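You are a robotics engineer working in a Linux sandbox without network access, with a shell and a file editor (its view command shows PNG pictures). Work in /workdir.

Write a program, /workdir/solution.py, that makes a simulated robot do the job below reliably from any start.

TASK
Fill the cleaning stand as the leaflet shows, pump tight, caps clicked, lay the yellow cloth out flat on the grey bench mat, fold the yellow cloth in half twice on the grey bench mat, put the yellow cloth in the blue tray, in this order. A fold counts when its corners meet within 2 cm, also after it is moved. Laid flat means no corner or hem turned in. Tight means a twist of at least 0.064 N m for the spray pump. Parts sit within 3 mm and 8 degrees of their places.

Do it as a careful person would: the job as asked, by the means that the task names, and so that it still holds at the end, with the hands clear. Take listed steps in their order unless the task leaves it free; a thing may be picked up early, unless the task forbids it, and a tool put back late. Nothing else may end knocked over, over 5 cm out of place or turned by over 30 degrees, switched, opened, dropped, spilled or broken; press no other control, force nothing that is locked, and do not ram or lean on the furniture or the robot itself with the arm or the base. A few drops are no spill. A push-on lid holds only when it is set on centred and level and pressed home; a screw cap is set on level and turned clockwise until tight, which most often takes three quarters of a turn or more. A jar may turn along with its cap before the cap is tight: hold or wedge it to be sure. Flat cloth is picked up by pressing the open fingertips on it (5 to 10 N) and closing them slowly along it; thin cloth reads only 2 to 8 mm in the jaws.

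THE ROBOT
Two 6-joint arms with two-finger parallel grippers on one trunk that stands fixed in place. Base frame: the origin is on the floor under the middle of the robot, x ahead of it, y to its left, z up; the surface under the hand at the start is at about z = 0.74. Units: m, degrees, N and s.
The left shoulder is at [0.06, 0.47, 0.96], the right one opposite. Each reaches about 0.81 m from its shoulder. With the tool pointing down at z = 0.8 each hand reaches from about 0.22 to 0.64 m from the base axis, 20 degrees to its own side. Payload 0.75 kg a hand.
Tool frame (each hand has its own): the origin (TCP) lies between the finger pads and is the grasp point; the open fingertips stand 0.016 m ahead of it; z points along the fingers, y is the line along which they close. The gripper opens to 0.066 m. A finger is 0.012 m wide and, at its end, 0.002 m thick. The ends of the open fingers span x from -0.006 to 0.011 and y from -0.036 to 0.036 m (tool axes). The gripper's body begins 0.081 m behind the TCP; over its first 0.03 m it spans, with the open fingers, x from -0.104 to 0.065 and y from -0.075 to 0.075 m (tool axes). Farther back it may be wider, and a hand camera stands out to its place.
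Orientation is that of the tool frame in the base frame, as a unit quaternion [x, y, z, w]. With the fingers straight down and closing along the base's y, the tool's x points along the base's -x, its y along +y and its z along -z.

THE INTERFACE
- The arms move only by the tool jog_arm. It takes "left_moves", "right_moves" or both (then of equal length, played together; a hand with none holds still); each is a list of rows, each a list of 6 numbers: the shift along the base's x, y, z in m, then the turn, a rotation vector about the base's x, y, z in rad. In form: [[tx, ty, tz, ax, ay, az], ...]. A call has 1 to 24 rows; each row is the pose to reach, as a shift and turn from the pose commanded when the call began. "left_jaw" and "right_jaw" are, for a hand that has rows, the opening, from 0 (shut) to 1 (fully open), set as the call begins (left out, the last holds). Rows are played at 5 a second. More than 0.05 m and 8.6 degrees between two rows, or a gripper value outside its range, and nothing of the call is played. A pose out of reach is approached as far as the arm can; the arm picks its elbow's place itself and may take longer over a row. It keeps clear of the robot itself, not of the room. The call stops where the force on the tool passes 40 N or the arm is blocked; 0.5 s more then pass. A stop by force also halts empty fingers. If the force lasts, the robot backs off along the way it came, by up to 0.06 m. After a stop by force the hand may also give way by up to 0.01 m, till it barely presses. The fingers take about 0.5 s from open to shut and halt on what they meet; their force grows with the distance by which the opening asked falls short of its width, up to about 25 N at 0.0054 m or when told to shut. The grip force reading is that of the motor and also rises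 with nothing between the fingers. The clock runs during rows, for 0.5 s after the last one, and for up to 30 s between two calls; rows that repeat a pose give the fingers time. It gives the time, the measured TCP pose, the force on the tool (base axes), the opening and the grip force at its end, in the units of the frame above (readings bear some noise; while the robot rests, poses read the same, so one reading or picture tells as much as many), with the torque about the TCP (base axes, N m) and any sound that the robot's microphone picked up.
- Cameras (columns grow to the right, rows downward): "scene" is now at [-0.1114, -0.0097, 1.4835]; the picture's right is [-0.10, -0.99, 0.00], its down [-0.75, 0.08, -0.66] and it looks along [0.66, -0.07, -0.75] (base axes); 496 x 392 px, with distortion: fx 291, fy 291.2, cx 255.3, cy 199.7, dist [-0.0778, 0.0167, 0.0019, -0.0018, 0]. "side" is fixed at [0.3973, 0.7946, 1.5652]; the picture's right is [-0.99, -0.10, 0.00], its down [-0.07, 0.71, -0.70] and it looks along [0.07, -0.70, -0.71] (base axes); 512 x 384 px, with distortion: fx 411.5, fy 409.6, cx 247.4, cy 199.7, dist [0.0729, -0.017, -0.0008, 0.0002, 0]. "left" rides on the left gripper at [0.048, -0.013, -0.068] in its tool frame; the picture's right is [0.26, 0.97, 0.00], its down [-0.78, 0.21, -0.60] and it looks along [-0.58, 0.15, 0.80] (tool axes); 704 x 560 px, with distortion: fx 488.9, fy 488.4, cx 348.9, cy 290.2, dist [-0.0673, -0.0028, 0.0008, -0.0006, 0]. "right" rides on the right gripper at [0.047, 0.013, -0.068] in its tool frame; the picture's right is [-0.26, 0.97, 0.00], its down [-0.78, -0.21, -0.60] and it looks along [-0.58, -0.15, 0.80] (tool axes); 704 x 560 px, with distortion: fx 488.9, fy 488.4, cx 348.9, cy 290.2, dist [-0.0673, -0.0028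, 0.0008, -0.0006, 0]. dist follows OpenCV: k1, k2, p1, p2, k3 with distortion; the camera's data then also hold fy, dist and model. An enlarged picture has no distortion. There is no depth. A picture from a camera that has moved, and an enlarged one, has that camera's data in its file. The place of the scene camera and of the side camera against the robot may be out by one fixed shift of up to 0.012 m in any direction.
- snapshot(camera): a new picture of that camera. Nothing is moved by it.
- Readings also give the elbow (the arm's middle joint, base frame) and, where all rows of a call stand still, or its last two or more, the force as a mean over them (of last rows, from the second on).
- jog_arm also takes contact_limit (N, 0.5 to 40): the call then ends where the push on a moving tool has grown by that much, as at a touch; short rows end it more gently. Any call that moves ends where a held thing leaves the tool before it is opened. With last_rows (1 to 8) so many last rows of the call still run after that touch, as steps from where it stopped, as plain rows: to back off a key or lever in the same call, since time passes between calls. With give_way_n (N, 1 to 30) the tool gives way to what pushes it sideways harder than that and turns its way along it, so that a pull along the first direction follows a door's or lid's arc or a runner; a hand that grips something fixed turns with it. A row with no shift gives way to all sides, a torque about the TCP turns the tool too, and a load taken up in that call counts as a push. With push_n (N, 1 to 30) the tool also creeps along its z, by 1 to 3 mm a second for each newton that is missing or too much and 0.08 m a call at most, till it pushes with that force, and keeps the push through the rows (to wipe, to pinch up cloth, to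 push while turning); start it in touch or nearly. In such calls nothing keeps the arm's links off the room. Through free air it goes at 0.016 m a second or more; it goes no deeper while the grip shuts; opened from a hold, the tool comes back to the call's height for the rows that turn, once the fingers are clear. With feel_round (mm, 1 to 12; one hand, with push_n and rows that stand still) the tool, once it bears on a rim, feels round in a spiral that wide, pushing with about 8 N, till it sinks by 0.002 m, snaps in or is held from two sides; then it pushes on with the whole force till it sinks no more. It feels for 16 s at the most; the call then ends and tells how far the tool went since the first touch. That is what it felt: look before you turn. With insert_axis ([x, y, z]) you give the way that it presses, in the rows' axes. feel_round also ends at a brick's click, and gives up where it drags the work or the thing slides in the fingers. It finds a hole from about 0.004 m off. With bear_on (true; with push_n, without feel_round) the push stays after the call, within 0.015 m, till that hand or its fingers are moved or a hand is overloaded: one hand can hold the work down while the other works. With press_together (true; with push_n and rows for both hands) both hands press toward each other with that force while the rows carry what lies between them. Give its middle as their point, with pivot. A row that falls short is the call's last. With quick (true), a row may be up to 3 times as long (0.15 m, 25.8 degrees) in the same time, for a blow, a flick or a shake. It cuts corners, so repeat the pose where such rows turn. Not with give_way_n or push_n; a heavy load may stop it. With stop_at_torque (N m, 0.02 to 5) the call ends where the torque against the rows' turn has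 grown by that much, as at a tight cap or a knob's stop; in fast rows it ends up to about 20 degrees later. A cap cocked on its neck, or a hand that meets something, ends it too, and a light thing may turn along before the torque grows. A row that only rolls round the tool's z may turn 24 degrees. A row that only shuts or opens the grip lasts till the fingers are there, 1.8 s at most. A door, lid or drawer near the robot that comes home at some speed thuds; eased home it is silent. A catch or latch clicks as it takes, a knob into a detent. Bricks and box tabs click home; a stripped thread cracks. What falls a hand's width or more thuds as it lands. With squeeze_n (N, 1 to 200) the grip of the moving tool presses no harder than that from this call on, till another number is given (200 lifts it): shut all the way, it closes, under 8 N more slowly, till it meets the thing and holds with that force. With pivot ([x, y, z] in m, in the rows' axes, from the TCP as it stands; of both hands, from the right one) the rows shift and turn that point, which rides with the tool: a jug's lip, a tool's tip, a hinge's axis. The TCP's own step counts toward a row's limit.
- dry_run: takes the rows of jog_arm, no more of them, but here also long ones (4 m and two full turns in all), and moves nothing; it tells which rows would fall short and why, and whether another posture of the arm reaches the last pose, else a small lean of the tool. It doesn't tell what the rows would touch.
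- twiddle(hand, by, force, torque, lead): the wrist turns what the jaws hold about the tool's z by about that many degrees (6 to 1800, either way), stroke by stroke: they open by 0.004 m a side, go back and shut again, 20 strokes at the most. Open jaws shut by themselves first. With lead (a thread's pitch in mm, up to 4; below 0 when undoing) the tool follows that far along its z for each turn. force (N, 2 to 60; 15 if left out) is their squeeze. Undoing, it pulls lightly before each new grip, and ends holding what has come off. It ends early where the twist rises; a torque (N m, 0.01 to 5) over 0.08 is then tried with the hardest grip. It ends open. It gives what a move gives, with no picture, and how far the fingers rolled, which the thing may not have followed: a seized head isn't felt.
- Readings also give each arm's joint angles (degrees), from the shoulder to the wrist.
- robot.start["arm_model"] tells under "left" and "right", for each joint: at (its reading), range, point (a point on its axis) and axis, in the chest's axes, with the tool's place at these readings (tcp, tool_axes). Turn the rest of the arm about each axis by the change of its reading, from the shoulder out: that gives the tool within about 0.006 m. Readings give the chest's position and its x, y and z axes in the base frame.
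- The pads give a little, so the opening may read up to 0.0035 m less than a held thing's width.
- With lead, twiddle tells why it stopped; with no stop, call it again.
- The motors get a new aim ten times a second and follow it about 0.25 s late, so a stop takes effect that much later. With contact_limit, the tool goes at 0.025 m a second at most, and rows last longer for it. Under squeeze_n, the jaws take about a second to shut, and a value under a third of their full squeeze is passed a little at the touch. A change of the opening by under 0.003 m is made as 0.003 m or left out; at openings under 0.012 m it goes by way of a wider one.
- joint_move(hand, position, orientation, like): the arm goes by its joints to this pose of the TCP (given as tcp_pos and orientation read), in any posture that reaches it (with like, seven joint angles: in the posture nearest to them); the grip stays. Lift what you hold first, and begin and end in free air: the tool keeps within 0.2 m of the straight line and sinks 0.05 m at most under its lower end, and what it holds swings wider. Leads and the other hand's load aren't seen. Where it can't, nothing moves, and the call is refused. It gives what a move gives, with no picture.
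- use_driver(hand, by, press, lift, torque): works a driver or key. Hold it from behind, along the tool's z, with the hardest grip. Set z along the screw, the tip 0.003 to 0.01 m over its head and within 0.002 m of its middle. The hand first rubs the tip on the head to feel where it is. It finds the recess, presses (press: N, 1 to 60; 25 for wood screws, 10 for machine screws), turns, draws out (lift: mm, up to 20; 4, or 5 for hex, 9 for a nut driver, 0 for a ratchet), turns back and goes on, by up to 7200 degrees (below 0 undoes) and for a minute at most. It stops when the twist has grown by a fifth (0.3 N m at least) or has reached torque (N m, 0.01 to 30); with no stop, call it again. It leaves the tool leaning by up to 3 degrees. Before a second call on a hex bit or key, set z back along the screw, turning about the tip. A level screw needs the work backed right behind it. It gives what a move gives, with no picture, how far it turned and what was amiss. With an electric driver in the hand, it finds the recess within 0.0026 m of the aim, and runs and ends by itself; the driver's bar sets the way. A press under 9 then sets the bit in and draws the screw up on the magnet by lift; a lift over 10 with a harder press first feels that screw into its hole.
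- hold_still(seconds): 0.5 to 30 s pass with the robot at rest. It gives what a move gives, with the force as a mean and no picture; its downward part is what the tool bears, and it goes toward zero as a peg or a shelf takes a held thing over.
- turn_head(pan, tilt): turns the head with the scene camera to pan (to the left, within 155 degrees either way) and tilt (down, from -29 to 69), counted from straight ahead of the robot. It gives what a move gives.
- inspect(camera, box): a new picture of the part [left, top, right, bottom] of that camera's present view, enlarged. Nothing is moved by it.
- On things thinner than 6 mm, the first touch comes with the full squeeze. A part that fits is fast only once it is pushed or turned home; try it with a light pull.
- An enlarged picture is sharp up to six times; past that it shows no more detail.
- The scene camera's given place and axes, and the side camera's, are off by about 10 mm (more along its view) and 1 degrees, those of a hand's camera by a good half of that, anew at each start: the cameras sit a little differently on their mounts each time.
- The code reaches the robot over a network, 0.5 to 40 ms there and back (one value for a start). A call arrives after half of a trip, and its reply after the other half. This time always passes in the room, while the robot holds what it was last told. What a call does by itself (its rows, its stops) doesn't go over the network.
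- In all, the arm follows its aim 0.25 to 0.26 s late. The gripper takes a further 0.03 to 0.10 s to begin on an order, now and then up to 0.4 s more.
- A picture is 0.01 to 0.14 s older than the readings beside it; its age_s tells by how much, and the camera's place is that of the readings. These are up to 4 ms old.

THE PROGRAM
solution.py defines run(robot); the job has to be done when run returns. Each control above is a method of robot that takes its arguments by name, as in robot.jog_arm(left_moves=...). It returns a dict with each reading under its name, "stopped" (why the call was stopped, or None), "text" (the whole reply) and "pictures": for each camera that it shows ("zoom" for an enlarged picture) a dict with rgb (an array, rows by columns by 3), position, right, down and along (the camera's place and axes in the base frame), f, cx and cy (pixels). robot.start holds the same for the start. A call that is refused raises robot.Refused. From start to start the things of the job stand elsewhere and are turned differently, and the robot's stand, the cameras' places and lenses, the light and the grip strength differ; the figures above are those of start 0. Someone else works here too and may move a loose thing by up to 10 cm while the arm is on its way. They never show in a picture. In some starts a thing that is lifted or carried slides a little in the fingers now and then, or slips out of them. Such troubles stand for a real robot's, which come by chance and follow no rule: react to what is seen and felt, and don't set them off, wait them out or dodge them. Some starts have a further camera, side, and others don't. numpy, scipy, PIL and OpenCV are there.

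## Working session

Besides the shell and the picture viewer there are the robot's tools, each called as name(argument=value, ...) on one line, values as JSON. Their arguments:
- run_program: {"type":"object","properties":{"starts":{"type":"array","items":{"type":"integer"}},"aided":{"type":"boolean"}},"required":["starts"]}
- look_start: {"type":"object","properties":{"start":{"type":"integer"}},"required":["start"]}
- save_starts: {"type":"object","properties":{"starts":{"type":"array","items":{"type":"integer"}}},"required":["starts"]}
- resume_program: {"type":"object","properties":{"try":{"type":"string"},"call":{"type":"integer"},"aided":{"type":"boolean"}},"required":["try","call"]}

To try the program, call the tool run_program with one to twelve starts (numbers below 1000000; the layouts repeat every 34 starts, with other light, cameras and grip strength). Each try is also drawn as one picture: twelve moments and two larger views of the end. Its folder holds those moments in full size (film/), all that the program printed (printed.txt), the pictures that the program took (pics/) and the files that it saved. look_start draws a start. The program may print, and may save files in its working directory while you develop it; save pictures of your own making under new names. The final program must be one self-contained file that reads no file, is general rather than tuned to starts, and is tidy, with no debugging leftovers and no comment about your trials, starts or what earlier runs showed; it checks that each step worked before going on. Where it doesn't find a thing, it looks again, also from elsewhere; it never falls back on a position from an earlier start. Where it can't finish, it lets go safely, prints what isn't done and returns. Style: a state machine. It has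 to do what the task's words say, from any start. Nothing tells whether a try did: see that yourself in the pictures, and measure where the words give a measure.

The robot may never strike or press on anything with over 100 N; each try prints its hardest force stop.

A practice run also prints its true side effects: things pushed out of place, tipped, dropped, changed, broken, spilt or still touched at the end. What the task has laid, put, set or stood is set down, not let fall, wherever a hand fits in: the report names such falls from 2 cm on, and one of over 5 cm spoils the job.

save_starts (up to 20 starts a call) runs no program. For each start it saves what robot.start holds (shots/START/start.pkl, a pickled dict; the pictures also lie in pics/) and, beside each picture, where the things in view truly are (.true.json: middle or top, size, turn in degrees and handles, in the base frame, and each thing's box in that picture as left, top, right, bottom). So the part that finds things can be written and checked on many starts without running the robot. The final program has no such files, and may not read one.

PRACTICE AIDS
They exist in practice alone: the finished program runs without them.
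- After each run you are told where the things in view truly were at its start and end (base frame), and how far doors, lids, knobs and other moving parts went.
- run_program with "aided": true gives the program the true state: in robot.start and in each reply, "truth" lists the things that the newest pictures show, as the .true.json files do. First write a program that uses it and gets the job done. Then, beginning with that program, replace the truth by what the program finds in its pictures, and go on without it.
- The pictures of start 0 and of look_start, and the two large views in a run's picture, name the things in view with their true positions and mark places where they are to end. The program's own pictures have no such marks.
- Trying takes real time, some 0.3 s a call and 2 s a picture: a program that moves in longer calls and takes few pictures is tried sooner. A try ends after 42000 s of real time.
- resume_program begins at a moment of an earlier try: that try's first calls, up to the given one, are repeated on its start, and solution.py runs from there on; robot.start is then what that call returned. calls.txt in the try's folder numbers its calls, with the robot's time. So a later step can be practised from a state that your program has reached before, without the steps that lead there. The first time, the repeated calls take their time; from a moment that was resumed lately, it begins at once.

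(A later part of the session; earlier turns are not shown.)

```bash
cd /workdir; cat parts/p20_body.py parts/p30_calib.py parts/p31_fingers.py
```

```text
# ---------------------------------------------------------------- the gripper's bulk

FINGER_SECTIONS = np.array([[16.3, -2, 9, 2], [-10, -11.5, 13, 14.5], [-45, -24, 19, 26], [-77, -22, 18, 22]]) * MM
GRIPPER_BOXES = np.array([[[-28, 28], [-75, 75], [-108, -77]], [[-108, -28], [-22, 22], [-135, -98]],
                          [[28, 66], [-27, 27], [-92, -67]], [[-38, 38], [-38, 38], [-228, -108]]]) * MM
FINGERTIP = np.array([0.0035, 0.0, 0.016])


def finger_pieces(width):
    """Both fingers as lists of eight corners, in the tool's axes."""
    return [np.array([[x, side * (width / 2 + y), z] for z, *xs, thick in FINGER_SECTIONS[k:k + 2]
                      for x in xs for y in (0, thick)]) for k in range(3) for side in (-1, 1)]


def body_pieces():
    return [np.array(list(itertools.product(*box))) for box in GRIPPER_BOXES]


def skin(corners, spacing):
    """Points all over the surface of a piece with eight corners."""
    cube = corners.reshape(2, 2, 2, 3)
    shares = [np.linspace(0, 1, int(length(np.diff(cube, axis=k)).max() / spacing) + 2) for k in range(3)]
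    grid = np.stack(np.meshgrid(*shares, indexing="ij"), -1).reshape(-1, 3)
    grid = grid[((grid == 0) | (grid == 1)).any(1)]
    weights = np.stack([1 - grid, grid], -1)
    return np.einsum("ni,nj,nk,ijkc->nc", weights[:, 0], weights[:, 1], weights[:, 2], cube)


BODY_SKIN = np.concatenate([skin(piece, 0.02) for piece in body_pieces()])
FINGER_SKIN = np.concatenate([skin(piece, 0.007 + 0.002 * k) for k, piece in enumerate(finger_pieces(0.002))])


def finger_skin(width):
    return FINGER_SKIN + np.outer(np.sign(FINGER_SKIN[:, 1]), [0, width / 2 - 0.001, 0])


def link_piece(start, end, radius):
    first, second = across(unit(end - start))
    return np.array([p + radius * (a * first + b * second) for p in (start, end) for a in (-1, 1) for b in (-1, 1)])


FOREARM_SKIN = skin(link_piece(np.zeros(3), UP * FOREARM, 0.034), 0.05)


def arm_pieces(hand, q, width):
    """The fingers, the gripper's body, the forearm and the upper arm, in base axes."""
    elbow, wrist, tool, _ = chain(hand, q)
    return ([tool.world(piece) for piece in finger_pieces(width) + body_pieces()]
            + [link_piece(elbow, wrist, 0.036), link_piece(SHOULDER[hand], elbow, 0.05)])


def arm_skin(hand, pose, width):
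    """Points on the fingers, then on the gripper's body and the forearm, with the tool at this pose."""
    elbow, wrist, _, _ = chain(hand, inverse(hand, pose))
    return np.r_[pose.world(np.r_[finger_skin(width), BODY_SKIN]), Pose(wrist, frame_along(elbow - wrist)).world(FOREARM_SKIN)]


def hide_pieces(view, pieces):
    """Mark the pixels that these convex pieces cover."""
    cover = np.zeros(view.hidden.shape, np.uint8)
    for piece in pieces:
        local = view.pose.local(skin(piece, 0.03))
        local = local[unit(local)[:, 2] > 0.25]
        if len(local) > 2:
            cv2.fillConvexPoly(cover, cv2.convexHull(np.rint(view.project(view.pose.world(local))).astype(np.int32)), 1)
    view.hidden = cv2.dilate(cover, np.ones((5, 5), np.uint8)) > 0


def within_reach(hand, pose, bend=16 * DEG):
    """Whether the joints can take the tool there, with some room to their limits."""
    q = inverse(hand, pose)
    return (q[1] < 79 * DEG and bend < q[2] < 136 * DEG and abs(q[3]) < 150 * DEG
            and 10 * DEG < q[4] < 120 * DEG and abs(q[5]) < 166 * DEG)


def fingertip_drop(R, width):
    """How far the fingertips reach below the TCP."""
    return -(np.concatenate(finger_pieces(width)[:2]) @ R[2]).min()


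# ---------------------------------------------------------------- calibration

class Calibration:
    """The joints' zero errors and the errors of the cameras' mounts.

    They are found by bundle adjustment from features that the pictures share, together with
    the outline of each hand's own fingers.
    """

    ARM_SPREAD = np.r_[np.array([2, 0.7, 0.7, 4, 3, 3]) * DEG, [5 * MM] * 3, [0.7 * DEG] * 3]
    SPREAD = np.r_[ARM_SPREAD, ARM_SPREAD, [15 * MM] * 3, [1.2 * DEG] * 3]
    SHOT_SPREAD = np.repeat([0.25 * MM, 0.05 * DEG], 3)
    START = {"left": 0, "right": 12, "scene": 24}

    def __init__(self):
        self.values = np.zeros(30)
        self.landmarks = np.zeros((0, 3))

    def offsets(self, hand):
        return self.values[self.START[hand]:][:6]

    def mount(self, hand, values=None):
        values = self.values if values is None else values
        return CAMERA_MOUNT[hand].nudged(values[self.START[hand] + 6:][:6])

    def camera_pose(self, camera, basis, values=None):
        """The true pose of a camera; basis is the arm's joint reading or the scene camera's given pose."""
        values = self.values if values is None else values
        own = values[self.START[camera]:][:6]
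        if camera == "scene":
            return basis.nudged(own)
        return forward(camera, basis + own) * self.mount(camera, values)

    def solve(self, shots):
        """Fit everything to these views; returns how many features bear each of them out."""
        fingers = {hand: FingerOutline([view for view in shots if view.camera == hand]) for hand in HANDS}
        for hand in HANDS:
            self.fit_mount(hand, fingers[hand])
        for view in shots:
            view.pose = self.camera_pose(view.camera, view.basis)
            if view.camera in HANDS:
                view.hidden = fingers[view.camera].hidden
        shot_of, point_of, seen, points = feature_tracks(shots)
        if len(points) < 40:
            return np.zeros(len(shots), int)
        slack = np.zeros((len(shots), 6))
        sharpness = np.array([min(view.focal[0], 700.0) for view in shots])[shot_of, None] / 0.4
        for tolerance in np.r_[np.geomspace(40, 1.2, 14), [1.2] * 4]:
            poses, slopes = self.linearise(shots, slack)
            axes = np.array([pose.R for pose in poses])[shot_of]
            local = np.einsum("nji,nj->ni", axes, points[point_of] - np.array([p.p for p in poses])[shot_of])
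            local[:, 2] = np.maximum(local[:, 2], 0.05)
            miss = (local[:, :2] / local[:, 2:] - seen) * sharpness
            weight = 1 / np.sqrt(1 + (miss ** 2).sum(1, keepdims=True) / tolerance ** 2)
            lens = np.zeros((len(local), 2, 3))
            lens[:, 0, 0] = lens[:, 1, 1] = 1 / local[:, 2]
            lens[:, :, 2] = -local[:, :2] / local[:, 2:] ** 2
            lens *= (sharpness * weight)[:, :, None]
            by_pose = np.concatenate([-lens, np.cross(lens, local[:, None, :])], 2)
            step, point_step = self.schur_step(by_pose @ slopes[shot_of], lens @ axes.transpose(0, 2, 1),
                                               miss * weight, point_of, slack, fingers)
            self.values += step[:30]
            slack += step[30:].reshape(-1, 6)
            points += point_step
        good = length(miss) < 2.5
        self.landmarks = points[np.bincount(point_of, good) >= 3]
        for view, own in zip(shots, slack):
            view.pose = self.camera_pose(view.camera, view.basis).nudged(own)
        return np.bincount(shot_of[good], minlength=len(shots))

    def linearise(self, shots, slack):
        """Each shot's pose and its slopes, in its own axes, against all unknowns."""
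        poses, slopes = [], np.zeros((len(shots), 6, 30 + slack.size))
        for k, view in enumerate(shots):
            camera, basis = view.camera, view.basis
            pose = self.camera_pose(camera, basis)
            for i in self.START[camera] + np.arange(6 if camera == "scene" else 12):
                moved = pose.inverse() * self.camera_pose(camera, basis, self.values + 1e-4 * np.eye(30)[i])
                slopes[k, :, i] = np.r_[moved.p, rotvec_of(moved.R)] / 1e-4
            slopes[k, :, 30 + 6 * k:36 + 6 * k] = np.eye(6)
            poses.append(pose.nudged(slack[k]))
        return poses, slopes

    def schur_step(self, by_unknown, by_point, miss, point_of, slack, fingers):
        count, size = point_of.max() + 1, by_unknown.shape[2]
        point_point, point_unknown, point_miss = np.zeros((count, 3, 3)), np.zeros((count, 3, size)), np.zeros((count, 3))
        np.add.at(point_point, point_of, by_point.transpose(0, 2, 1) @ by_point)
        np.add.at(point_unknown, point_of, by_point.transpose(0, 2, 1) @ by_unknown)
        np.add.at(point_miss, point_of, np.einsum("nij,ni->nj", by_point, miss))
        point_inverse = np.linalg.inv(point_point + 100 * np.eye(3))
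        reduced = point_inverse @ point_unknown
        flat = by_unknown.reshape(-1, size)
        prior = np.r_[self.SPREAD, np.tile(self.SHOT_SPREAD, len(slack))] ** -2.0
        normal = flat.T @ flat - point_unknown.reshape(-1, size).T @ reduced.reshape(-1, size) + np.diag(prior)
        slope = flat.T @ miss.ravel() - reduced.reshape(-1, size).T @ point_miss.ravel()
        slope += prior * np.r_[self.values, slack.ravel()]
        for hand in HANDS:
            own = self.START[hand] + 6 + np.arange(6)
            here = fingers[hand].misses(self.mount(hand))
            rows = np.array([fingers[hand].misses(self.mount(hand, self.values + 1e-5 * np.eye(30)[i])) - here
                             for i in own]).T / 1e-5
            normal[np.ix_(own, own)] += rows.T @ rows
            slope[own] += rows.T @ here
        step = -np.linalg.solve(normal, slope)
        return step, -np.einsum("nij,nj->ni", point_inverse, point_miss) - reduced @ step

    def fit_mount(self, hand, fingers):
        """Place the camera by the fingers' outlines, leaving out an outline that no likely mount explains."""
        own = self.START[hand] + 6 + np.arange(6)
        for rays in fingers.rays, fingers.rays[:1], fingers.rays[1:], []:
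            fingers.rays = rays
            fit = least_squares(lambda x: np.r_[fingers.misses(CAMERA_MOUNT[hand].nudged(x)), x / self.SPREAD[own]],
                                np.zeros(6), x_scale=self.SPREAD[own])
            if fit.cost < 40:
                break
        self.values[own] = fit.x


def feature_tracks(views):
    """Features seen in several views: the view, the point and the ray of each sighting, and the points."""
    sift, matcher = cv2.SIFT_create(900, contrastThreshold=0.02), cv2.BFMatcher()
    found = []
    for view in views:
        free = (~view.hidden).astype(np.uint8)
        keys, descriptors = sift.detectAndCompute(view.rgb, cv2.erode(free, np.ones((13, 13), np.uint8)))
        found.append((view.undistort(np.array([k.pt for k in keys]).reshape(-1, 2) - 0.25), descriptors))
    parent = {}

    def root(node):
        while parent.setdefault(node, node) != node:
            node = parent[node]
        return node

    for i, j in itertools.combinations(range(len(views)), 2):
        if min(len(found[i][0]), len(found[j][0])) < 20 or length(views[i].pose.p - views[j].pose.p) < 0.02:
            continue
        pairs = np.array([(a.queryIdx, a.trainIdx) for a, b in matcher.knnMatch(found[i][1], found[j][1], k=2)
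                          if a.distance < 0.7 * b.distance])
        if len(pairs) < 14:
            continue
        _, agree = cv2.findEssentialMat(found[i][0][pairs[:, 0]], found[j][0][pairs[:, 1]], np.eye(3),
                                        cv2.RANSAC, 0.999, 0.0016)
        if agree is not None and agree.sum() >= 12:
            for a, b in pairs[agree[:, 0] > 0]:
                parent[root((i, a))] = root((j, b))
    tracks = {}
    for node in parent:
        tracks.setdefault(root(node), []).append(node)
    sightings, points = [], []
    for track in tracks.values():
        if len(track) < 3 or len({i for i, _ in track}) < len(track):
            continue
        rays = unit([views[i].pose.R @ np.r_[found[i][0][k], 1] for i, k in track])
        origins = np.array([views[i].pose.p for i, _ in track])
        point, firmness = nearest_to_rays(origins, rays)
        off = length(unit(point - origins) - rays).max()
        if firmness > 0.002 and off < 0.12 and TABLE - 0.08 < point[2] < TABLE + 0.4:
            sightings += [(i, len(points), *found[i][0][k]) for i, k in track]
            points.append(point)
    table = np.array(sightings).reshape(-1, 4)
    return table[:, 0].astype(int), table[:, 1].astype(int), table[:, 2:], np.array(points)


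def nearest_to_rays(origins, rays):
    """The point nearest to all rays, and how firmly their spread of directions fixes it."""
    off_ray = np.eye(3) - rays[:, :, None] * rays[:, None, :]
    total = off_ray.sum(0)
    point = np.linalg.solve(total + 1e-9 * np.eye(3), np.einsum("nij,nj->i", off_ray, origins))
    return point, np.linalg.eigvalsh(total)[0] / len(rays)


FINGER_EDGES = np.array([[[7.89, 37.42, 15], [13.02, 48.09, -10]],
                         [[9, 33.18, 16.35], [-1.5, 33.04, 16.12]],
                         [[-2.35, 33.33, 15], [-11.32, 35.82, -10]]]) * MM


class FingerOutline:
    """The straight edges of a hand's open fingers, from the part of its pictures that stays dark."""

    def __init__(self, views):
        view = views[0]
        bright = cv2.GaussianBlur(np.max([v.rgb.mean(2) for v in views], 0).astype(np.float32), (0, 0), 0.8)
        dark = bright < 0.55 * np.median(bright[:view.size[1] // 5])
        count, labels, stats, _ = cv2.connectedComponentsWithStats(dark.astype(np.uint8))
        largest = 1 + np.argsort(-stats[1:, cv2.CC_STAT_AREA])[:2]
        self.hidden = np.isin(labels, largest)
        self.rays = []
        for label in sorted(largest, key=lambda k: stats[k, cv2.CC_STAT_LEFT]):
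            outline = max(cv2.findContours((labels == label).astype(np.uint8), cv2.RETR_EXTERNAL,
                                           cv2.CHAIN_APPROX_NONE)[0], key=len)[:, 0]
            if (rays := self.edges_of(view, bright, outline)) is not None:
                self.rays.append(rays)

    @staticmethod
    def edges_of(view, bright, outline):
        """Two rays on each of the outer edge, the tip's edge and the inner edge of one finger."""
        inward = 1 if outline[:, 0].mean() < view.size[0] / 2 else -1
        corner = (outline @ [0.5 * inward, -1]).argmax()
        top, near = outline[corner], np.roll(outline, len(outline) // 2 - corner, 0)
        near = near[(length(near - top) < 170) & (near[:, 0] > 3) & (near[:, 0] < view.size[0] - 4)]
        near = near[np.abs(np.arange(len(near)) - length(near - top).argmin()) < 170].astype(float)
        if (near[-1, 0] - near[0, 0]) * inward < 0:
            near = near[::-1]
        first = length(near - top).argmin()
        chord = unit(near[-1] - near[first])
        second = first + np.abs((near[first:] - near[first]) @ [chord[1], -chord[0]]).argmax()
        rays = []
        for part in (near[:first - 7], near[first + 6:second - 4], near[second + 6:]):
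            if len(part) < 12:
                return None
            along = unit(part[-1] - part[0])
            normal = np.array([along[1], -along[0]])
            steps = np.arange(-5, 5.1, 0.5)
            profile = sample(bright, part[:, None] + steps[:, None] * normal)
            share = (profile - profile[:, :1]) / (profile[:, -1:] - profile[:, :1] + 1e-3)
            edge = view.undistort(part + normal * (5.25 - 0.5 * np.clip(share, 0, 1).sum(1))[:, None])
            vx, vy, x, y = cv2.fitLine((edge * 500).astype(np.float32), cv2.DIST_HUBER, 0.3, 0.01, 0.001)[:, 0]
            direction, middle = np.array([vx, vy]), np.array([x, y]) / 500
            rays.append([np.r_[middle + direction * (direction @ (end - middle)), 1] for end in edge[[0, -1]]])
        return np.array(rays)

    def misses(self, mount):
        """How far, in standard errors, the seen edges lie off the fingers' true edges."""
        misses = []
        for rays in self.rays:
            side = np.sign((mount.R @ rays[1, 0])[1] * 0.1 + mount.p[1])
            edges = mount.local(FINGER_EDGES * [1, side, 1])
            planes = unit(np.cross(edges[:, 0], edges[:, 1]))
            misses += list(np.einsum("eij,ej->ei", rays, planes).ravel() / 0.001)
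        return np.array(misses)
```

```bash
cd /workdir; cat parts/p40_arm.py
```

```text
# ---------------------------------------------------------------- moving the arms

ROW_SHIFT, ROW_TURN, MOST_ROWS = 0.048, 8.3 * DEG, 24
COMPLIANCE = np.array([0.25, 0.14, 0.13, 0.8, 0.8, 5.0]) * DEG  # of each joint, per N m


def straight(hand, start, end, step):
    """Poses on the straight way, turning the way round that the wrist can go."""
    move = start.offset_to(end)
    if length(move[3:]) > 1.5:
        halfway = forward(hand, (inverse(hand, start) + inverse(hand, end)) / 2).R
        move[3:] = min(move[3:], move[3:] - 2 * np.pi * unit(move[3:]),
                       key=lambda way: length(rotvec_of(turn(way / 2) @ start.R @ halfway.T)))
    return [Pose(start.p + move[:3] * s, turn(move[3:] * s) @ start.R) for s in eased(move, step)]


def by_joints(hand, start, end, step):
    """Poses on the way on which all joints turn evenly."""
    first, last = inverse(hand, start), inverse(hand, end)
    move = np.r_[start.offset_to(end)[:3], (last - first)[3:] * 1.2]
    return [forward(hand, first + (last - first) * s) for s in eased(move, step)]


def eased(move, step):
    """The shares of a move that its rows reach; a fast move ends on a short row."""
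    rows = max(length(move[:3]) / step, length(move[3:]) / (7.5 * DEG))
    count = max(1, int(np.ceil(rows)))
    shares = np.arange(1, count + 1) / count
    return np.r_[shares[:-1], 1 - 0.2 / count, 1] if rows > 0.5 and step > 0.015 else shares


def fits_rows(hand, aims):
    """Whether each step between these joint aims is short enough for a row."""
    poses = [forward(hand, aim) for aim in aims]
    steps = np.array([start.offset_to(end) for start, end in zip(poses, poses[1:])])
    return length(steps[:, :3]).max() < ROW_SHIFT and length(steps[:, 3:]).max() < ROW_TURN


class Arm:
    """One arm: where it truly is, and how far its soft, rubbing joints have to be led."""

    def __init__(self, hand, calibration, reply):
        self.hand = hand
        self.calibration = calibration
        self.read(reply)
        self.aim = self.q.copy()
        self.lean = np.zeros(6)
        self.anchored = False

    def read(self, reply):
        self.q = read_joints(self.hand, reply)
        self.width = reply[self.hand + "_grip_width"]
        self.force = np.array(reply[self.hand + "_contact_force"])
        self.torque = np.array(reply[self.hand + "_wrist_torque"])

    @property
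    def pose(self):
        return forward(self.hand, self.q + self.calibration.offsets(self.hand))

    def give(self, q):
        """How far each joint sags under its aim, and the half width of its friction band."""
        _, wrist, tool, axes = chain(self.hand, q)
        lever = (length((wrist - SHOULDER[self.hand])[:2]) + length((tool.p - SHOULDER[self.hand])[:2])) / 2
        hanging = -np.cross(axes[3:5], tool.p - wrist)[:, 2]
        sag = np.array([0, 3.0 * lever - 0.15, 0.4, 1.7 * hanging[0], 1.7 * hanging[1] - 0.05, 0])
        band = np.array([0.2, 0.45 + 1.6 * lever, 0.5, 0.35, 0.3, 0.3])
        return sag * DEG, band * DEG

    def aims_along(self, poses):
        """Joint aims that lead the true tool through the poses."""
        aims, place = [], self.q.copy()
        for pose in poses:
            q = inverse(self.hand, pose) - self.calibration.offsets(self.hand)
            sag, band = self.give(q)
            moves = np.abs(q - place) > 0.25 * DEG
            self.lean = np.where(moves, np.sign(q - place), self.lean * [0.5, 1, 0.8, 0.5, 0.5, 0.5])
            place = np.where(moves, q, place)
            aims.append(q - sag + self.lean * band)
        return aims

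    def pushing(self, force):
        """The change of the joints' aims that makes a blocked tool push with that force."""
        return COMPLIANCE * (force @ jacobian(self.hand, self.q)[:3])


class Cell:
    """The robot with both arms and its cameras."""

    def __init__(self, robot):
        self.robot = robot
        self.calibration = Calibration()
        self.arms = {hand: Arm(hand, self.calibration, robot.start) for hand in HANDS}
        self.lens = dict(robot.start["pictures"])
        self.heard = ""

    def call(self, control, **arguments):
        try:
            reply = getattr(self.robot, control)(**arguments)
        except self.robot.Refused as refusal:
            raise Trouble(f"{control} was refused: {refusal}") from refusal
        for arm in self.arms.values():
            if arm.hand + "_tcp_pos" in reply:
                arm.read(reply)
        self.heard += reply["text"]
        return reply

    def anchor(self, hand, pose):
        """Go there by the joints, through free air; afterwards the commanded pose is known."""
        arm = self.arms[hand]
        aim = arm.aims_along([pose])[-1]
        commanded = forward(hand, aim)
        self.call("joint_move", hand=hand, position=commanded.p.tolist(), like=readings_of(hand, aim).tolist(),
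                  orientation=Rotation.from_matrix(commanded.R).as_quat().tolist())
        arm.aim, arm.anchored = aim, True

    def play(self, aims, jaws=None, **options):
        """Send joint aims, a list for each hand, as rows; returns why the robot stopped, if it did."""
        rows = {hand: [self.arms[hand].aim] for hand in aims}
        for k in range(max(len(own) for own in aims.values())):
            for parts in itertools.count(1):
                legs = {hand: np.linspace(rows[hand][-1], own[min(k, len(own) - 1)], parts + 1) for hand, own in aims.items()}
                if all(fits_rows(hand, leg) for hand, leg in legs.items()):
                    break
            for hand, leg in legs.items():
                rows[hand] += list(leg[1:])
        pending = {hand: own[1:] for hand, own in rows.items()}
        stopped = None
        while any(pending.values()) and not stopped:
            arguments = dict(options)
            for hand in aims:
                arm, batch = self.arms[hand], pending[hand][:MOST_ROWS]
                start = forward(hand, arm.aim)
                arguments[hand + "_moves"] = [start.offset_to(forward(hand, aim)).tolist() for aim in batch]
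                if jaws and hand in jaws:
                    arguments[hand + "_jaw"] = float(np.clip(jaws[hand] / JAW_SPAN, 0, 1))
                arm.aim, pending[hand] = batch[-1], pending[hand][MOST_ROWS:]
            reply = self.call("jog_arm", **arguments)
            stopped = reply["stopped"] or ("a pose was out of reach" if "out of reach" in reply["text"] else None)
        if stopped:
            for hand in aims:
                self.lose_anchor(hand)
        return stopped

    def lose_anchor(self, hand):
        """The robot has changed the arm's aim by itself, to about the one that keeps the arm where it is."""
        arm = self.arms[hand]
        arm.aim, arm.anchored = arm.q - arm.give(arm.q)[0], False

    def follow(self, paths, jaws=None, **options):
        """Lead the hands through lists of true poses."""
        stopped = self.play({hand: self.arms[hand].aims_along(path) for hand, path in paths.items()}, jaws, **options)
        if stopped:
            raise Trouble("the move was stopped: " + stopped)

    def move(self, hand, pose, step=0.04, jaw=None, **options):
        self.move_both({hand: pose}, step, None if jaw is None else {hand: jaw}, **options)

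    def move_both(self, poses, step=0.04, jaws=None, **options):
        self.follow({hand: straight(hand, self.arms[hand].pose, pose, step) for hand, pose in poses.items()}, jaws, **options)

    def grip(self, jaws, rows=1, **options):
        """Stand still while the fingers go to these openings."""
        self.play({hand: [self.arms[hand].aim] * rows for hand in jaws}, jaws, **options)

    def view(self, camera, around=None, margin=0.0):
        """A new picture, or the part of it around some points, enlarged, with a margin in metres."""
        if around is None:
            picture = self.lens[camera] = self.call("snapshot", camera=camera)["pictures"][camera]
        else:
            whole, points = self.placed(camera, self.lens[camera]), np.reshape(around, (-1, 3))
            pixels = whole.project(points)
            half = np.ptp(pixels, axis=0) / 2 + margin / whole.pixel_size(points.mean(0))
            half = whole.size * np.clip((half / whole.size).max(), 1 / 12, 0.5)
            middle = np.clip((pixels.min(0) + pixels.max(0)) / 2, half, whole.size - half)
            box = np.rint(np.r_[middle - half, middle + half]).astype(int).tolist()
            picture = self.call("inspect", camera=camera, box=box)["pictures"]["zoom"]
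        view = self.placed(camera, picture)
        view.postures = {hand: (arm.q, arm.width) for hand, arm in self.arms.items()}
        self.hide_arms(view)
        return view

    def placed(self, camera, picture):
        basis = given_pose(picture) if camera == "scene" else self.arms[camera].q
        return View(picture, camera, basis, self.calibration.camera_pose(camera, basis))

    def hide_arms(self, view):
        pieces = []
        for hand, (q, width) in view.postures.items():
            pieces += arm_pieces(hand, q + self.calibration.offsets(hand), width)[:6 if hand == view.camera else None]
        hide_pieces(view, pieces)


def looking_at(hand, place, yaw, target):
    """The tool pose at this place whose camera has the target between and above the fingers."""
    pose = Pose(place, tool_down(yaw))
    for _ in range(3):
        camera = pose * CAMERA_MOUNT[hand]
        pose.R = turn_between(camera.R @ unit([0, -0.08, 1]), unit(target - camera.p)) @ pose.R
    return pose
```

```bash
cd /workdir; cat parts/p65_bench.py parts/p70_plan.py parts/p72_mover.py
```

```text
# ---------------------------------------------------------------- the bench

PARKED = {"left": Pose([0.22, 0.56, 1.05], tool_down(0)), "right": Pose([0.24, -0.52, 1.05], tool_down(0))}
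# Viewpoints round the stand: x from the stand, y, z and the hand's yaw in degrees.
VIEWPOINTS = {"left": [(-0.20, 0.46, 0.97, -50), (-0.30, 0.34, 1.03, -80), (-0.26, 0.17, 0.96, -5),
                       (-0.08, 0.10, 0.96, 60), (-0.07, 0.34, 0.99, -55)],
              "right": [(-0.07, -0.12, 0.96, 40), (-0.08, -0.12, 1.08, 120), (-0.07, -0.30, 0.96, 120),
                        (-0.23, -0.30, 1.02, 30), (-0.29, -0.14, 0.98, 70)]}
PLATFORM_EDGE = np.array([0.178, 0.862])  # x and z of the upper front edge of the robot's body
IN_REACH = np.min([length((CELLS - SHOULDER[hand])[..., :2]) for hand in HANDS], 0) < 0.76


class Bench:
    """Where the things on the bench are, and how much room there is between them."""

    def __init__(self, cell):
        self.cell = cell
        self.things = {}
        self.mounted = set()
        self.glimpses = []  # pictures from a hand's camera that may show what has gone amiss
        self.mat = np.ones(CELLS.shape[:2], bool)
        self.heap = np.zeros(CELLS.shape[:2])

    def survey(self):
        """Look round the stand with all cameras, calibrate them, and find everything."""
        cell = self.cell
        cell.call("turn_head", pan=3, tilt=50)
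        wide = cell.view("scene")
        guesses = likely_poses(FIXTURES["stand"][1], [wide], find_mat([wide]), 1)
        if not guesses:
            raise Trouble("the stand is not in sight")
        stand = guesses[0][1].p + UP * 0.03
        views = [cell.view("scene", stand + [-0.1, 0, 0], 0.27), cell.view("scene", stand + [0.1, -0.04, 0.08], 0.22)]
        views += self.look_round(stand)
        support = cell.calibration.solve(views)
        if any(sum(count >= 12 for view, count in zip(views, support) if view.camera == camera) < least
               for camera, least in (("scene", 1), ("left", 3), ("right", 3))):
            raise Trouble("the cameras do not see enough of the same features")
        wide.pose = cell.calibration.camera_pose("scene", wide.basis)
        for view in views + [wide]:
            cell.hide_arms(view)
        self.mat = find_mat([wide])
        self.things = {"leaflet": find_leaflet(cell.calibration.landmarks, at_height(stand, TABLE), self.mat, wide)}
        views += self.overview()
        for name in list(FIXTURES) + list(PARTS):
            if not self.locate(name, views) and name in ("stand", "tray"):
                raise Trouble(f"the {name} is not in sight")

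    def look_round(self, target):
        """Pictures of a place from both hands' cameras, taken from all sides."""
        cell, views = self.cell, []
        for spots in zip(*VIEWPOINTS.values()):
            cell.move_both({hand: looking_at(hand, [min(target[0], 0.62) + x, y, z], yaw * DEG, target + [0.02, 0, 0.02])
                            for hand, (x, y, z, yaw) in zip(VIEWPOINTS, spots)}, 0.045, dict.fromkeys(HANDS, JAW_SPAN))
            views += [cell.view(hand) for hand in HANDS]
        cell.move_both(PARKED, 0.045)
        return views

    def mat_point(self, ahead, right):
        """The point of the mat that far from its near left corner."""
        cells = CELLS[self.mat]
        return np.array([cells[:, 0].min() + ahead, cells[:, 1].max() - right, TABLE])

    def overview(self):
        """Enlarged pictures of the whole mat; they also tell where the cloth lies."""
        views = [self.cell.view("scene", self.mat_point(0.21, right), 0.2) for right in (0.14, 0.44, 0.72)]
        self.mark_cloth(views)
        return views

    def mark_cloth(self, views):
        cloth = ndimage.binary_opening(votes(views, CELLS, 8, 0, "yellow") > 0.4)
        self.heap = np.minimum(0.006 * cloth + ndimage.distance_transform_edt(cloth) * CELL, 0.055)

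    def open_cells(self, but, margin):
        """The cells on the mat and within a margin round it on which no other thing is known to stand."""
        allowed = ndimage.binary_dilation(self.mat, iterations=round(margin / CELL)) & IN_REACH
        for name, thing in self.things.items():
            if name == "leaflet":
                local = thing.pose.local(CELLS)
                allowed &= (local[..., 2] > 0) | (np.abs(local[..., 1]) > LEAFLET.size[1] / 2)
            elif name != but and {name, but} - {"block", "post", "dust brush"}:
                allowed &= ~ndimage.binary_fill_holes(thing.distance(CELLS + UP * 0.011) < 0.004)
        return allowed

    def others(self, *but):
        return [thing for name, thing in self.things.items() if name not in but]

    def locate(self, name, views, margin=0.016):
        """Search the views for a thing, in each way that it may rest; returns whether it was found."""
        shape, *rests = FIXTURES[name] if name in FIXTURES else (PARTS[name].shape, *PARTS[name].rests)
        allowed, matches = self.open_cells(name, margin), []
        for rest in rests:
            colour, edges, thing = search(shape, rest, views, allowed, self.others(name, "post"))
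            if colour > 0.2 and edges > 0.33 or name == "tray" and colour > 0.4:
                matches.append((edges * colour ** 0.3, thing))
                if edges > 0.6:
                    break
        if not matches:
            self.things.pop(name, None)
            return False
        thing = self.things[name] = max(matches, key=lambda match: match[0])[1]
        if name == "dust brush" and "block" in self.things and "post" not in self.things:
            block = self.things["block"].pose.p
            self.things["post"] = Thing(POST, Pose(at_height(2 * block - thing.pose.p, TABLE), np.eye(3)))
        return True

    def find_again(self, name):
        """Search for a thing round its last place; where it is hidden or found about there, it counts as unmoved."""
        known = self.things[name]
        found = self.locate(name, [self.cell.view("scene", known.pose.p, 0.25)])
        if not found or length(self.things[name].pose.p - known.pose.p) < 0.008:
            self.things[name] = known

    def forget(self, name):
        self.things.pop(name, None)
        self.mounted.discard(name)
        for rider in [rider for rider in self.mounted if MOUNTS[rider][0] == name]:
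            self.forget(rider)

    def on_seat(self, name, seat, more_views=()):
        """The part, as the cameras see it on or about its seat, and the share of its edges that show."""
        views = list(more_views) + [self.cell.view("scene", seat.p + UP * 0.04, 0.07)]
        thing, others, axis = Thing(PARTS[name].shape, seat), self.others(name), seat.R[:, 2]
        take_best(thing, views, twists(np.outer(np.arange(-8 if name == "spray pump" else -2, 9) * MM, axis)), others)
        edges = fit_edges(thing, views, wobble(1 * MM, 1.5 * MM, 2.5 * DEG), others)
        if edges < 0.6:
            other, leans = Thing(thing.shape, seat), np.arange(-32, 33, 4)[:, None] * DEG
            take_best(other, views, grid_of(twists(np.outer(np.arange(0, 26, 3) * MM, axis)), *(
                twists(turns=leans * way, about=axis * entry_of(name)) for way in np.eye(3)[:2])), others, 2 * MM)
            rival = fit_edges(other, views, wobble(2 * MM, 2 * MM, 3 * DEG), others)
            if rival > edges + 0.08:
                thing, edges = other, rival
        colour = colour_share(name, thing, views, others)
        note("  on seat", name, edges, colour)
        return thing, edges if colour is None or colour > 0.15 else 0.0

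    def seat(self, name):
        return seat_of(name, self.things[MOUNTS[name][0]])

    def has_seat(self, name):
        return MOUNTS[name][0] in self.mounted | {"stand"}

    def is_by_seat(self, name):
        thing = self.things[name]
        return self.has_seat(name) and not is_lying(thing) and length(thing.pose.p - self.seat(name).p) < 0.04

    def locate_on_seat(self, name, views):
        """Look whether a part is on its seat, be it ever so badly."""
        if not self.has_seat(name):
            return False
        thing, edges = self.on_seat(name, self.seat(name))
        if edges < 0.58 or (colour_share(name, thing, views, self.others()) or 0) < 0.25:
            return False
        self.things[name] = thing
        if sits_right(name, thing, self.seat(name)):
            self.mounted.add(name)
        return True

    def refresh_fixtures(self, views):
        """Search for the stand and the block where they no longer show; what they bear goes along with them."""
        for name, riders in (("stand", self.mounted), ("block", {"post"})):
            known = self.things.get(name)
            if known and fit_edges(Thing(known.shape, known.pose), views, table_freedom(known, 2 * MM), self.others(name)) < 0.4:
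                riders = {rider: self.things.pop(rider) for rider in riders & self.things.keys()}
                self.locate(name, views)
                move = self.things.setdefault(name, known).pose * known.pose.inverse()
                note("  fixture", name, known.pose.offset_to(self.things[name].pose) * 1e3)
                self.things.update({rider: Thing(thing.shape, move * thing.pose) for rider, thing in riders.items()})

    def refresh(self, more_views=()):
        """Check that the things are where they were, and search for those that are not."""
        views, self.glimpses = self.overview() + self.glimpses + list(more_views), []
        self.refresh_fixtures(views)
        for name in PARTS:
            if name in self.things:
                thing, others = Thing(PARTS[name].shape, self.things[name].pose), self.others(name)
                share = colour_share(name, thing, views, others)
                if share is not None and share < 0.3 and fit_edges(thing, views, table_freedom(thing, 2 * MM), others) < 0.45:
                    note("  gone", name, share)
                    self.forget(name)
        for name in MOUNTS:
            if name not in self.things and not self.locate_on_seat(name, views):
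                self.locate(name, views, 0.05 if len(views) > 3 else 0.016)

    def room(self, points, ignore=()):
        """How far each of the points keeps from the things and the robot's body."""
        heap = cell_values(self.heap, points) * ("cloth" not in ignore)
        room = np.where(heap > 0, np.maximum(points[:, 2] - TABLE - heap, 0.004), 1.0)
        room = np.minimum(room, length(np.maximum(points[:, ::2] - PLATFORM_EDGE, 0)))
        for name, thing in self.things.items():
            if name not in ignore:
                room = np.minimum(room, thing.distance(points))
        return room

    def arm_room(self, hand, pose, width, ignore=()):
        """How far the arm keeps from everything; the fingers may come nearer than the rest, and reach the table."""
        points = arm_skin(hand, pose, width)
        fingers, rest = points[:len(FINGER_SKIN)], points[len(FINGER_SKIN):]
        rest = rest[(rest[:, 2] < TABLE + 0.18) | (self.things["leaflet"].distance(rest) < 0.05)]
        room = min(self.room(fingers, ignore).min(), 3 * (fingers[:, 2].min() - TABLE) + 0.008)
        return min(room, self.room(rest, ignore).min() - 0.006, rest[:, 2].min() - TABLE - 0.01) if len(rest) else room


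# ---------------------------------------------------------------- planning grips and routes

HOVER = Pose([0.018, 0, -0.06], np.eye(3))
PICKING_GAPS, LEAVING_GAPS = (0.02, 0.008), (0.009,)
LEAST_ROOM, GOOD_ROOM = 0.0005, 0.012


def posture_cost(hand, pose):
    """How awkward the arm's posture is, counted like degrees of lean."""
    q = inverse(hand, pose) / DEG
    return abs(q[5]) / 20 + abs(q[3]) / 8 + max(0, 36 - q[2]) * 0.7 + max(0, q[4] - 105)


def pulled_in(hand, pose):
    """The pose, brought toward the shoulder if the arm falls short of it."""
    inward = unit((SHOULDER[hand] - pose.p) * [1, 1, 0])
    for shift in np.arange(0, 0.15, 0.005):
        if inverse(hand, pose.shifted(inward * shift))[2] > 20 * DEG:
            break
    return pose.shifted(inward * shift)


class Stance:
    """A tool pose round a part, with the gap that the open fingers leave, and what it costs."""

    def __init__(self, cost, tool=None, gap=0.0):
        self.cost, self.tool, self.gap = cost, tool, gap


class Transfer:
    """A way to take a part from one pose to another."""

    def __init__(self, cost, hand, grip, pick, place):
        self.cost, self.hand, self.grip, self.pick, self.place = cost + pick.cost + place.cost, hand, grip, pick, place


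def grips_between(name, start, end, mounting):
    """The grips, with their costs, that may serve to take a part from one pose to the other."""
    part, upright = PARTS[name], [abs(pose.R[2, 2]) > 0.7 for pose in (start, end)]
    if all(upright):
        leans = [(abs(lean) * (1 if lean >= 0 else 1.5), lean) for lean in range(-40, 41, 5)]
    elif any(upright):
        leans = [(abs(size - 46) + 12 * (lean > 0), lean) for size in range(38, 71, 8) for lean in (-size, size)]
    else:
        leans = [(abs(size - 90), lean) for size in (66, 90, 110) for lean in (-size, size)]
    grips = []
    for k, (height, ahead) in enumerate(part.grips[:1 if mounting else None]):
        if not all(upright):
            ahead = max(ahead, 0.018 - part.shape.radius_at(height))
        grips += [(cost + 40 * k, Grip(name, lean * DEG, height, ahead)) for cost, lean in leans]
    return sorted(grips, key=lambda pair: pair[0])


class Planner:
    """Finds grips and routes that the arms can reach and that keep clear of the things."""

    def __init__(self, bench):
        self.bench = bench

    def stance(self, hand, grip, pose, gaps, rise, worst=np.inf, base=None):
        """The best stance round the axis of a part at that pose, which has to go up or down by rise there."""
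        if abs(pose.R[2, 2]) > 0.7:
            rolls = [(0, roll) for roll in np.arange(0, 360, 12) * DEG]
        else:
            upward = bearing(pose.R.T @ UP * np.sign(-grip.held.R[2, 0]))
            rolls = [(abs(off) * 0.7, upward + off * DEG) for off in (-30, -15, 0, 15, 30)]
        tools = [(cost, pose * Pose(np.zeros(3), rot_z(roll)) * grip.held.inverse()) for cost, roll in rolls]
        tools = [(cost + posture_cost(hand, tool), tool) for cost, tool in tools if tool.R[2, 2] < -0.3 and all(
            within_reach(hand, near) for near in (tool, tool.shifted(UP * rise), tool * HOVER))]
        best, ignore = Stance(worst), [grip.name, base]
        for (cost, tool), gap in itertools.product(sorted(tools, key=lambda pair: pair[0]), gaps):
            cost += (gaps[0] - gap) / MM
            if cost < best.cost:
                room = GOOD_ROOM
                for near in (tool, tool.toward(tool * HOVER, 0.4), tool * HOVER, tool.shifted(UP * rise)):
                    room = room if room < LEAST_ROOM else min(room, self.bench.arm_room(hand, near, grip.opening(gap), ignore))
                cost += 30 * (1 - room / GOOD_ROOM) + 40 * (room < 0.003)
                if room >= LEAST_ROOM and cost < best.cost:
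                    best = Stance(cost, tool, gap)
        return best

    def transfer(self, name, start, end, rise, worst=np.inf):
        """The best single transfer of a part between two poses, or None; it has a rise where it is mounted."""
        best, base = None, MOUNTS[name][0] if rise and MOUNTS[name][0] in PARTS else None
        for (cost, grip), hand in itertools.product(grips_between(name, start, end, rise > 0), HANDS):
            limit = (best.cost if best else worst) - cost
            if limit > 0:
                place = self.stance(hand, grip, end, LEAVING_GAPS, rise + 0.025, limit, base)
                pick = place.tool and self.stance(hand, grip, start, PICKING_GAPS, 0.03, limit - place.cost)
                if pick and pick.tool:
                    best = Transfer(cost, hand, grip, pick, place)
        return best

    def free_places(self, name):
        """Poses in which a part may rest on a roomy spot that both hands reach, the nearest to the stand first."""
        bench, rest = self.bench, PARTS[name].rests[0 if name != "dust brush" else 1]
        cells = CELLS[::8, ::8][ndimage.binary_erosion(bench.mat & (bench.heap == 0), iterations=10)[::8, ::8]]
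        cells = cells[(bench.room(cells + UP * 0.02, [name]) > 0.055) & (cells[:, 0] > 0.27)]
        far = np.max([length((cells - SHOULDER[hand])[:, :2]) for hand in HANDS], 0)
        spots = cells[np.argsort(far + 0.3 * length(cells - bench.things["stand"].pose.p))]
        return [Pose(spot, rot_z(yaw)) * rest.pose for spot in spots[:40:4] for yaw in rest.yaws[::4]]

    def relay(self, name, start, end, rise):
        """The first of two transfers by way of a free spot on the mat, or None."""
        best = None
        for count, between in enumerate(self.free_places(name)):
            second = self.transfer(name, between, end, rise, best.cost if best else np.inf)
            first = second and self.transfer(name, start, between, 0, best.cost - second.cost if best else np.inf)
            if first:
                first.cost += second.cost
                best = first
            if best and best.cost < 70 + count and count >= 8:
                break
        return best

    def route(self, hand, start, goal, width, load=None, step=0.04):
        """Poses that go up as far as is needed, across, and down to the goal; load is the grip on a part."""
        cargo = load.held.world(load.part.skin) if load else np.zeros((0, 3))
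        ignore, lowest = [load.name] if load else [], np.r_[cargo, finger_skin(width)]

        def room(pose):
            own = self.bench.arm_room(hand, pose, width, ignore)
            return min(own, self.bench.room(pose.world(cargo), ignore).min(), pose.world(cargo)[:, 2].min() - TABLE) if load else own

        at_ends = [min(room(pose), 0.016) - 0.003 for pose in (start, goal)]
        for level in np.arange(0.02, 0.3, 0.02):
            tops = [pulled_in(hand, pose.shifted(UP * max(0, TABLE + level - pose.world(lowest)[:, 2].min())))
                    for pose in (start, goal)]
            if any(room(pose) < least for end, top, least in zip((start, goal), tops, at_ends)
                   for pose in straight(hand, end, top, 0.015)):
                continue
            for way in (straight, by_joints):
                probes = way(hand, *tops, 0.015)
                if all(within_reach(hand, pose, 10 * DEG) for pose in probes) and all(
                        room(pose) > min(0.016, *(least + 0.4 * length(pose.p - end.p) for end, least in zip((start, goal), at_ends)))
                        for pose in probes):
                    legs = [straight(hand, start, tops[0], 0.03), way(hand, *tops, step), straight(hand, tops[1], goal, 0.03)]
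                    return [leg for leg, (a, b) in zip(legs, ((start, tops[0]), tops, (tops[1], goal)))
                            if leg is legs[1] or length(a.p - b.p) > 0.002]
        raise Trouble(f"the {hand} hand finds no clear route")


class Mover:
    """Takes the hands through free air."""

    def __init__(self, bench):
        self.bench, self.cell, self.planner = bench, bench.cell, Planner(bench)

    def travel(self, goals, width=None, load=None):
        """Go to a pose for each hand, on a clear route; load is the grip on a part that comes along."""
        arms, paths = self.cell.arms, {}
        for hand, goal in goals.items():
            legs = self.planner.route(hand, arms[hand].pose, goal, max(arms[hand].width, width or 0), load)
            paths[hand] = [pose for leg in legs for pose in leg + leg[-1:]][:-1]
        self.cell.follow(paths, None if width is None else dict.fromkeys(goals, width))
        for hand, goal in goals.items():
            if length(arms[hand].pose.p - goal.p) > 0.009:
                self.cell.anchor(hand, goal)
            if length(arms[hand].pose.p - goal.p) > 0.014:
                raise Trouble(f"the {hand} hand falls short")

    def park(self, hands=HANDS):
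        away = {hand: PARKED[hand] for hand in hands if length(self.cell.arms[hand].pose.p - PARKED[hand].p) > 0.03}
        if away:
            self.travel(away)

    def withdraw(self, hand):
        """Open the fingers and take the hand up and away, from wherever it has come to a stop."""
        arm = self.cell.arms[hand]
        if length(arm.pose.p - PARKED[hand].p) > 0.03:
            if arm.width < 0.055:
                self.cell.grip({hand: arm.width + 0.012}, 2, squeeze_n=200)
            back = arm.pose * HOVER
            rise = UP * max(0, TABLE + 0.15 - arm.pose.p[2])
            high = pulled_in(hand, back.shifted(rise + 0.03 * unit(at_height(PARKED[hand].p - back.p, 0))))
            self.cell.play({hand: arm.aims_along(straight(hand, arm.pose, back, 0.012) + straight(hand, back, high, 0.025))})
            self.cell.anchor(hand, high)
            try:
                self.park([hand])
            except Trouble:
                self.cell.anchor(hand, PARKED[hand])
```

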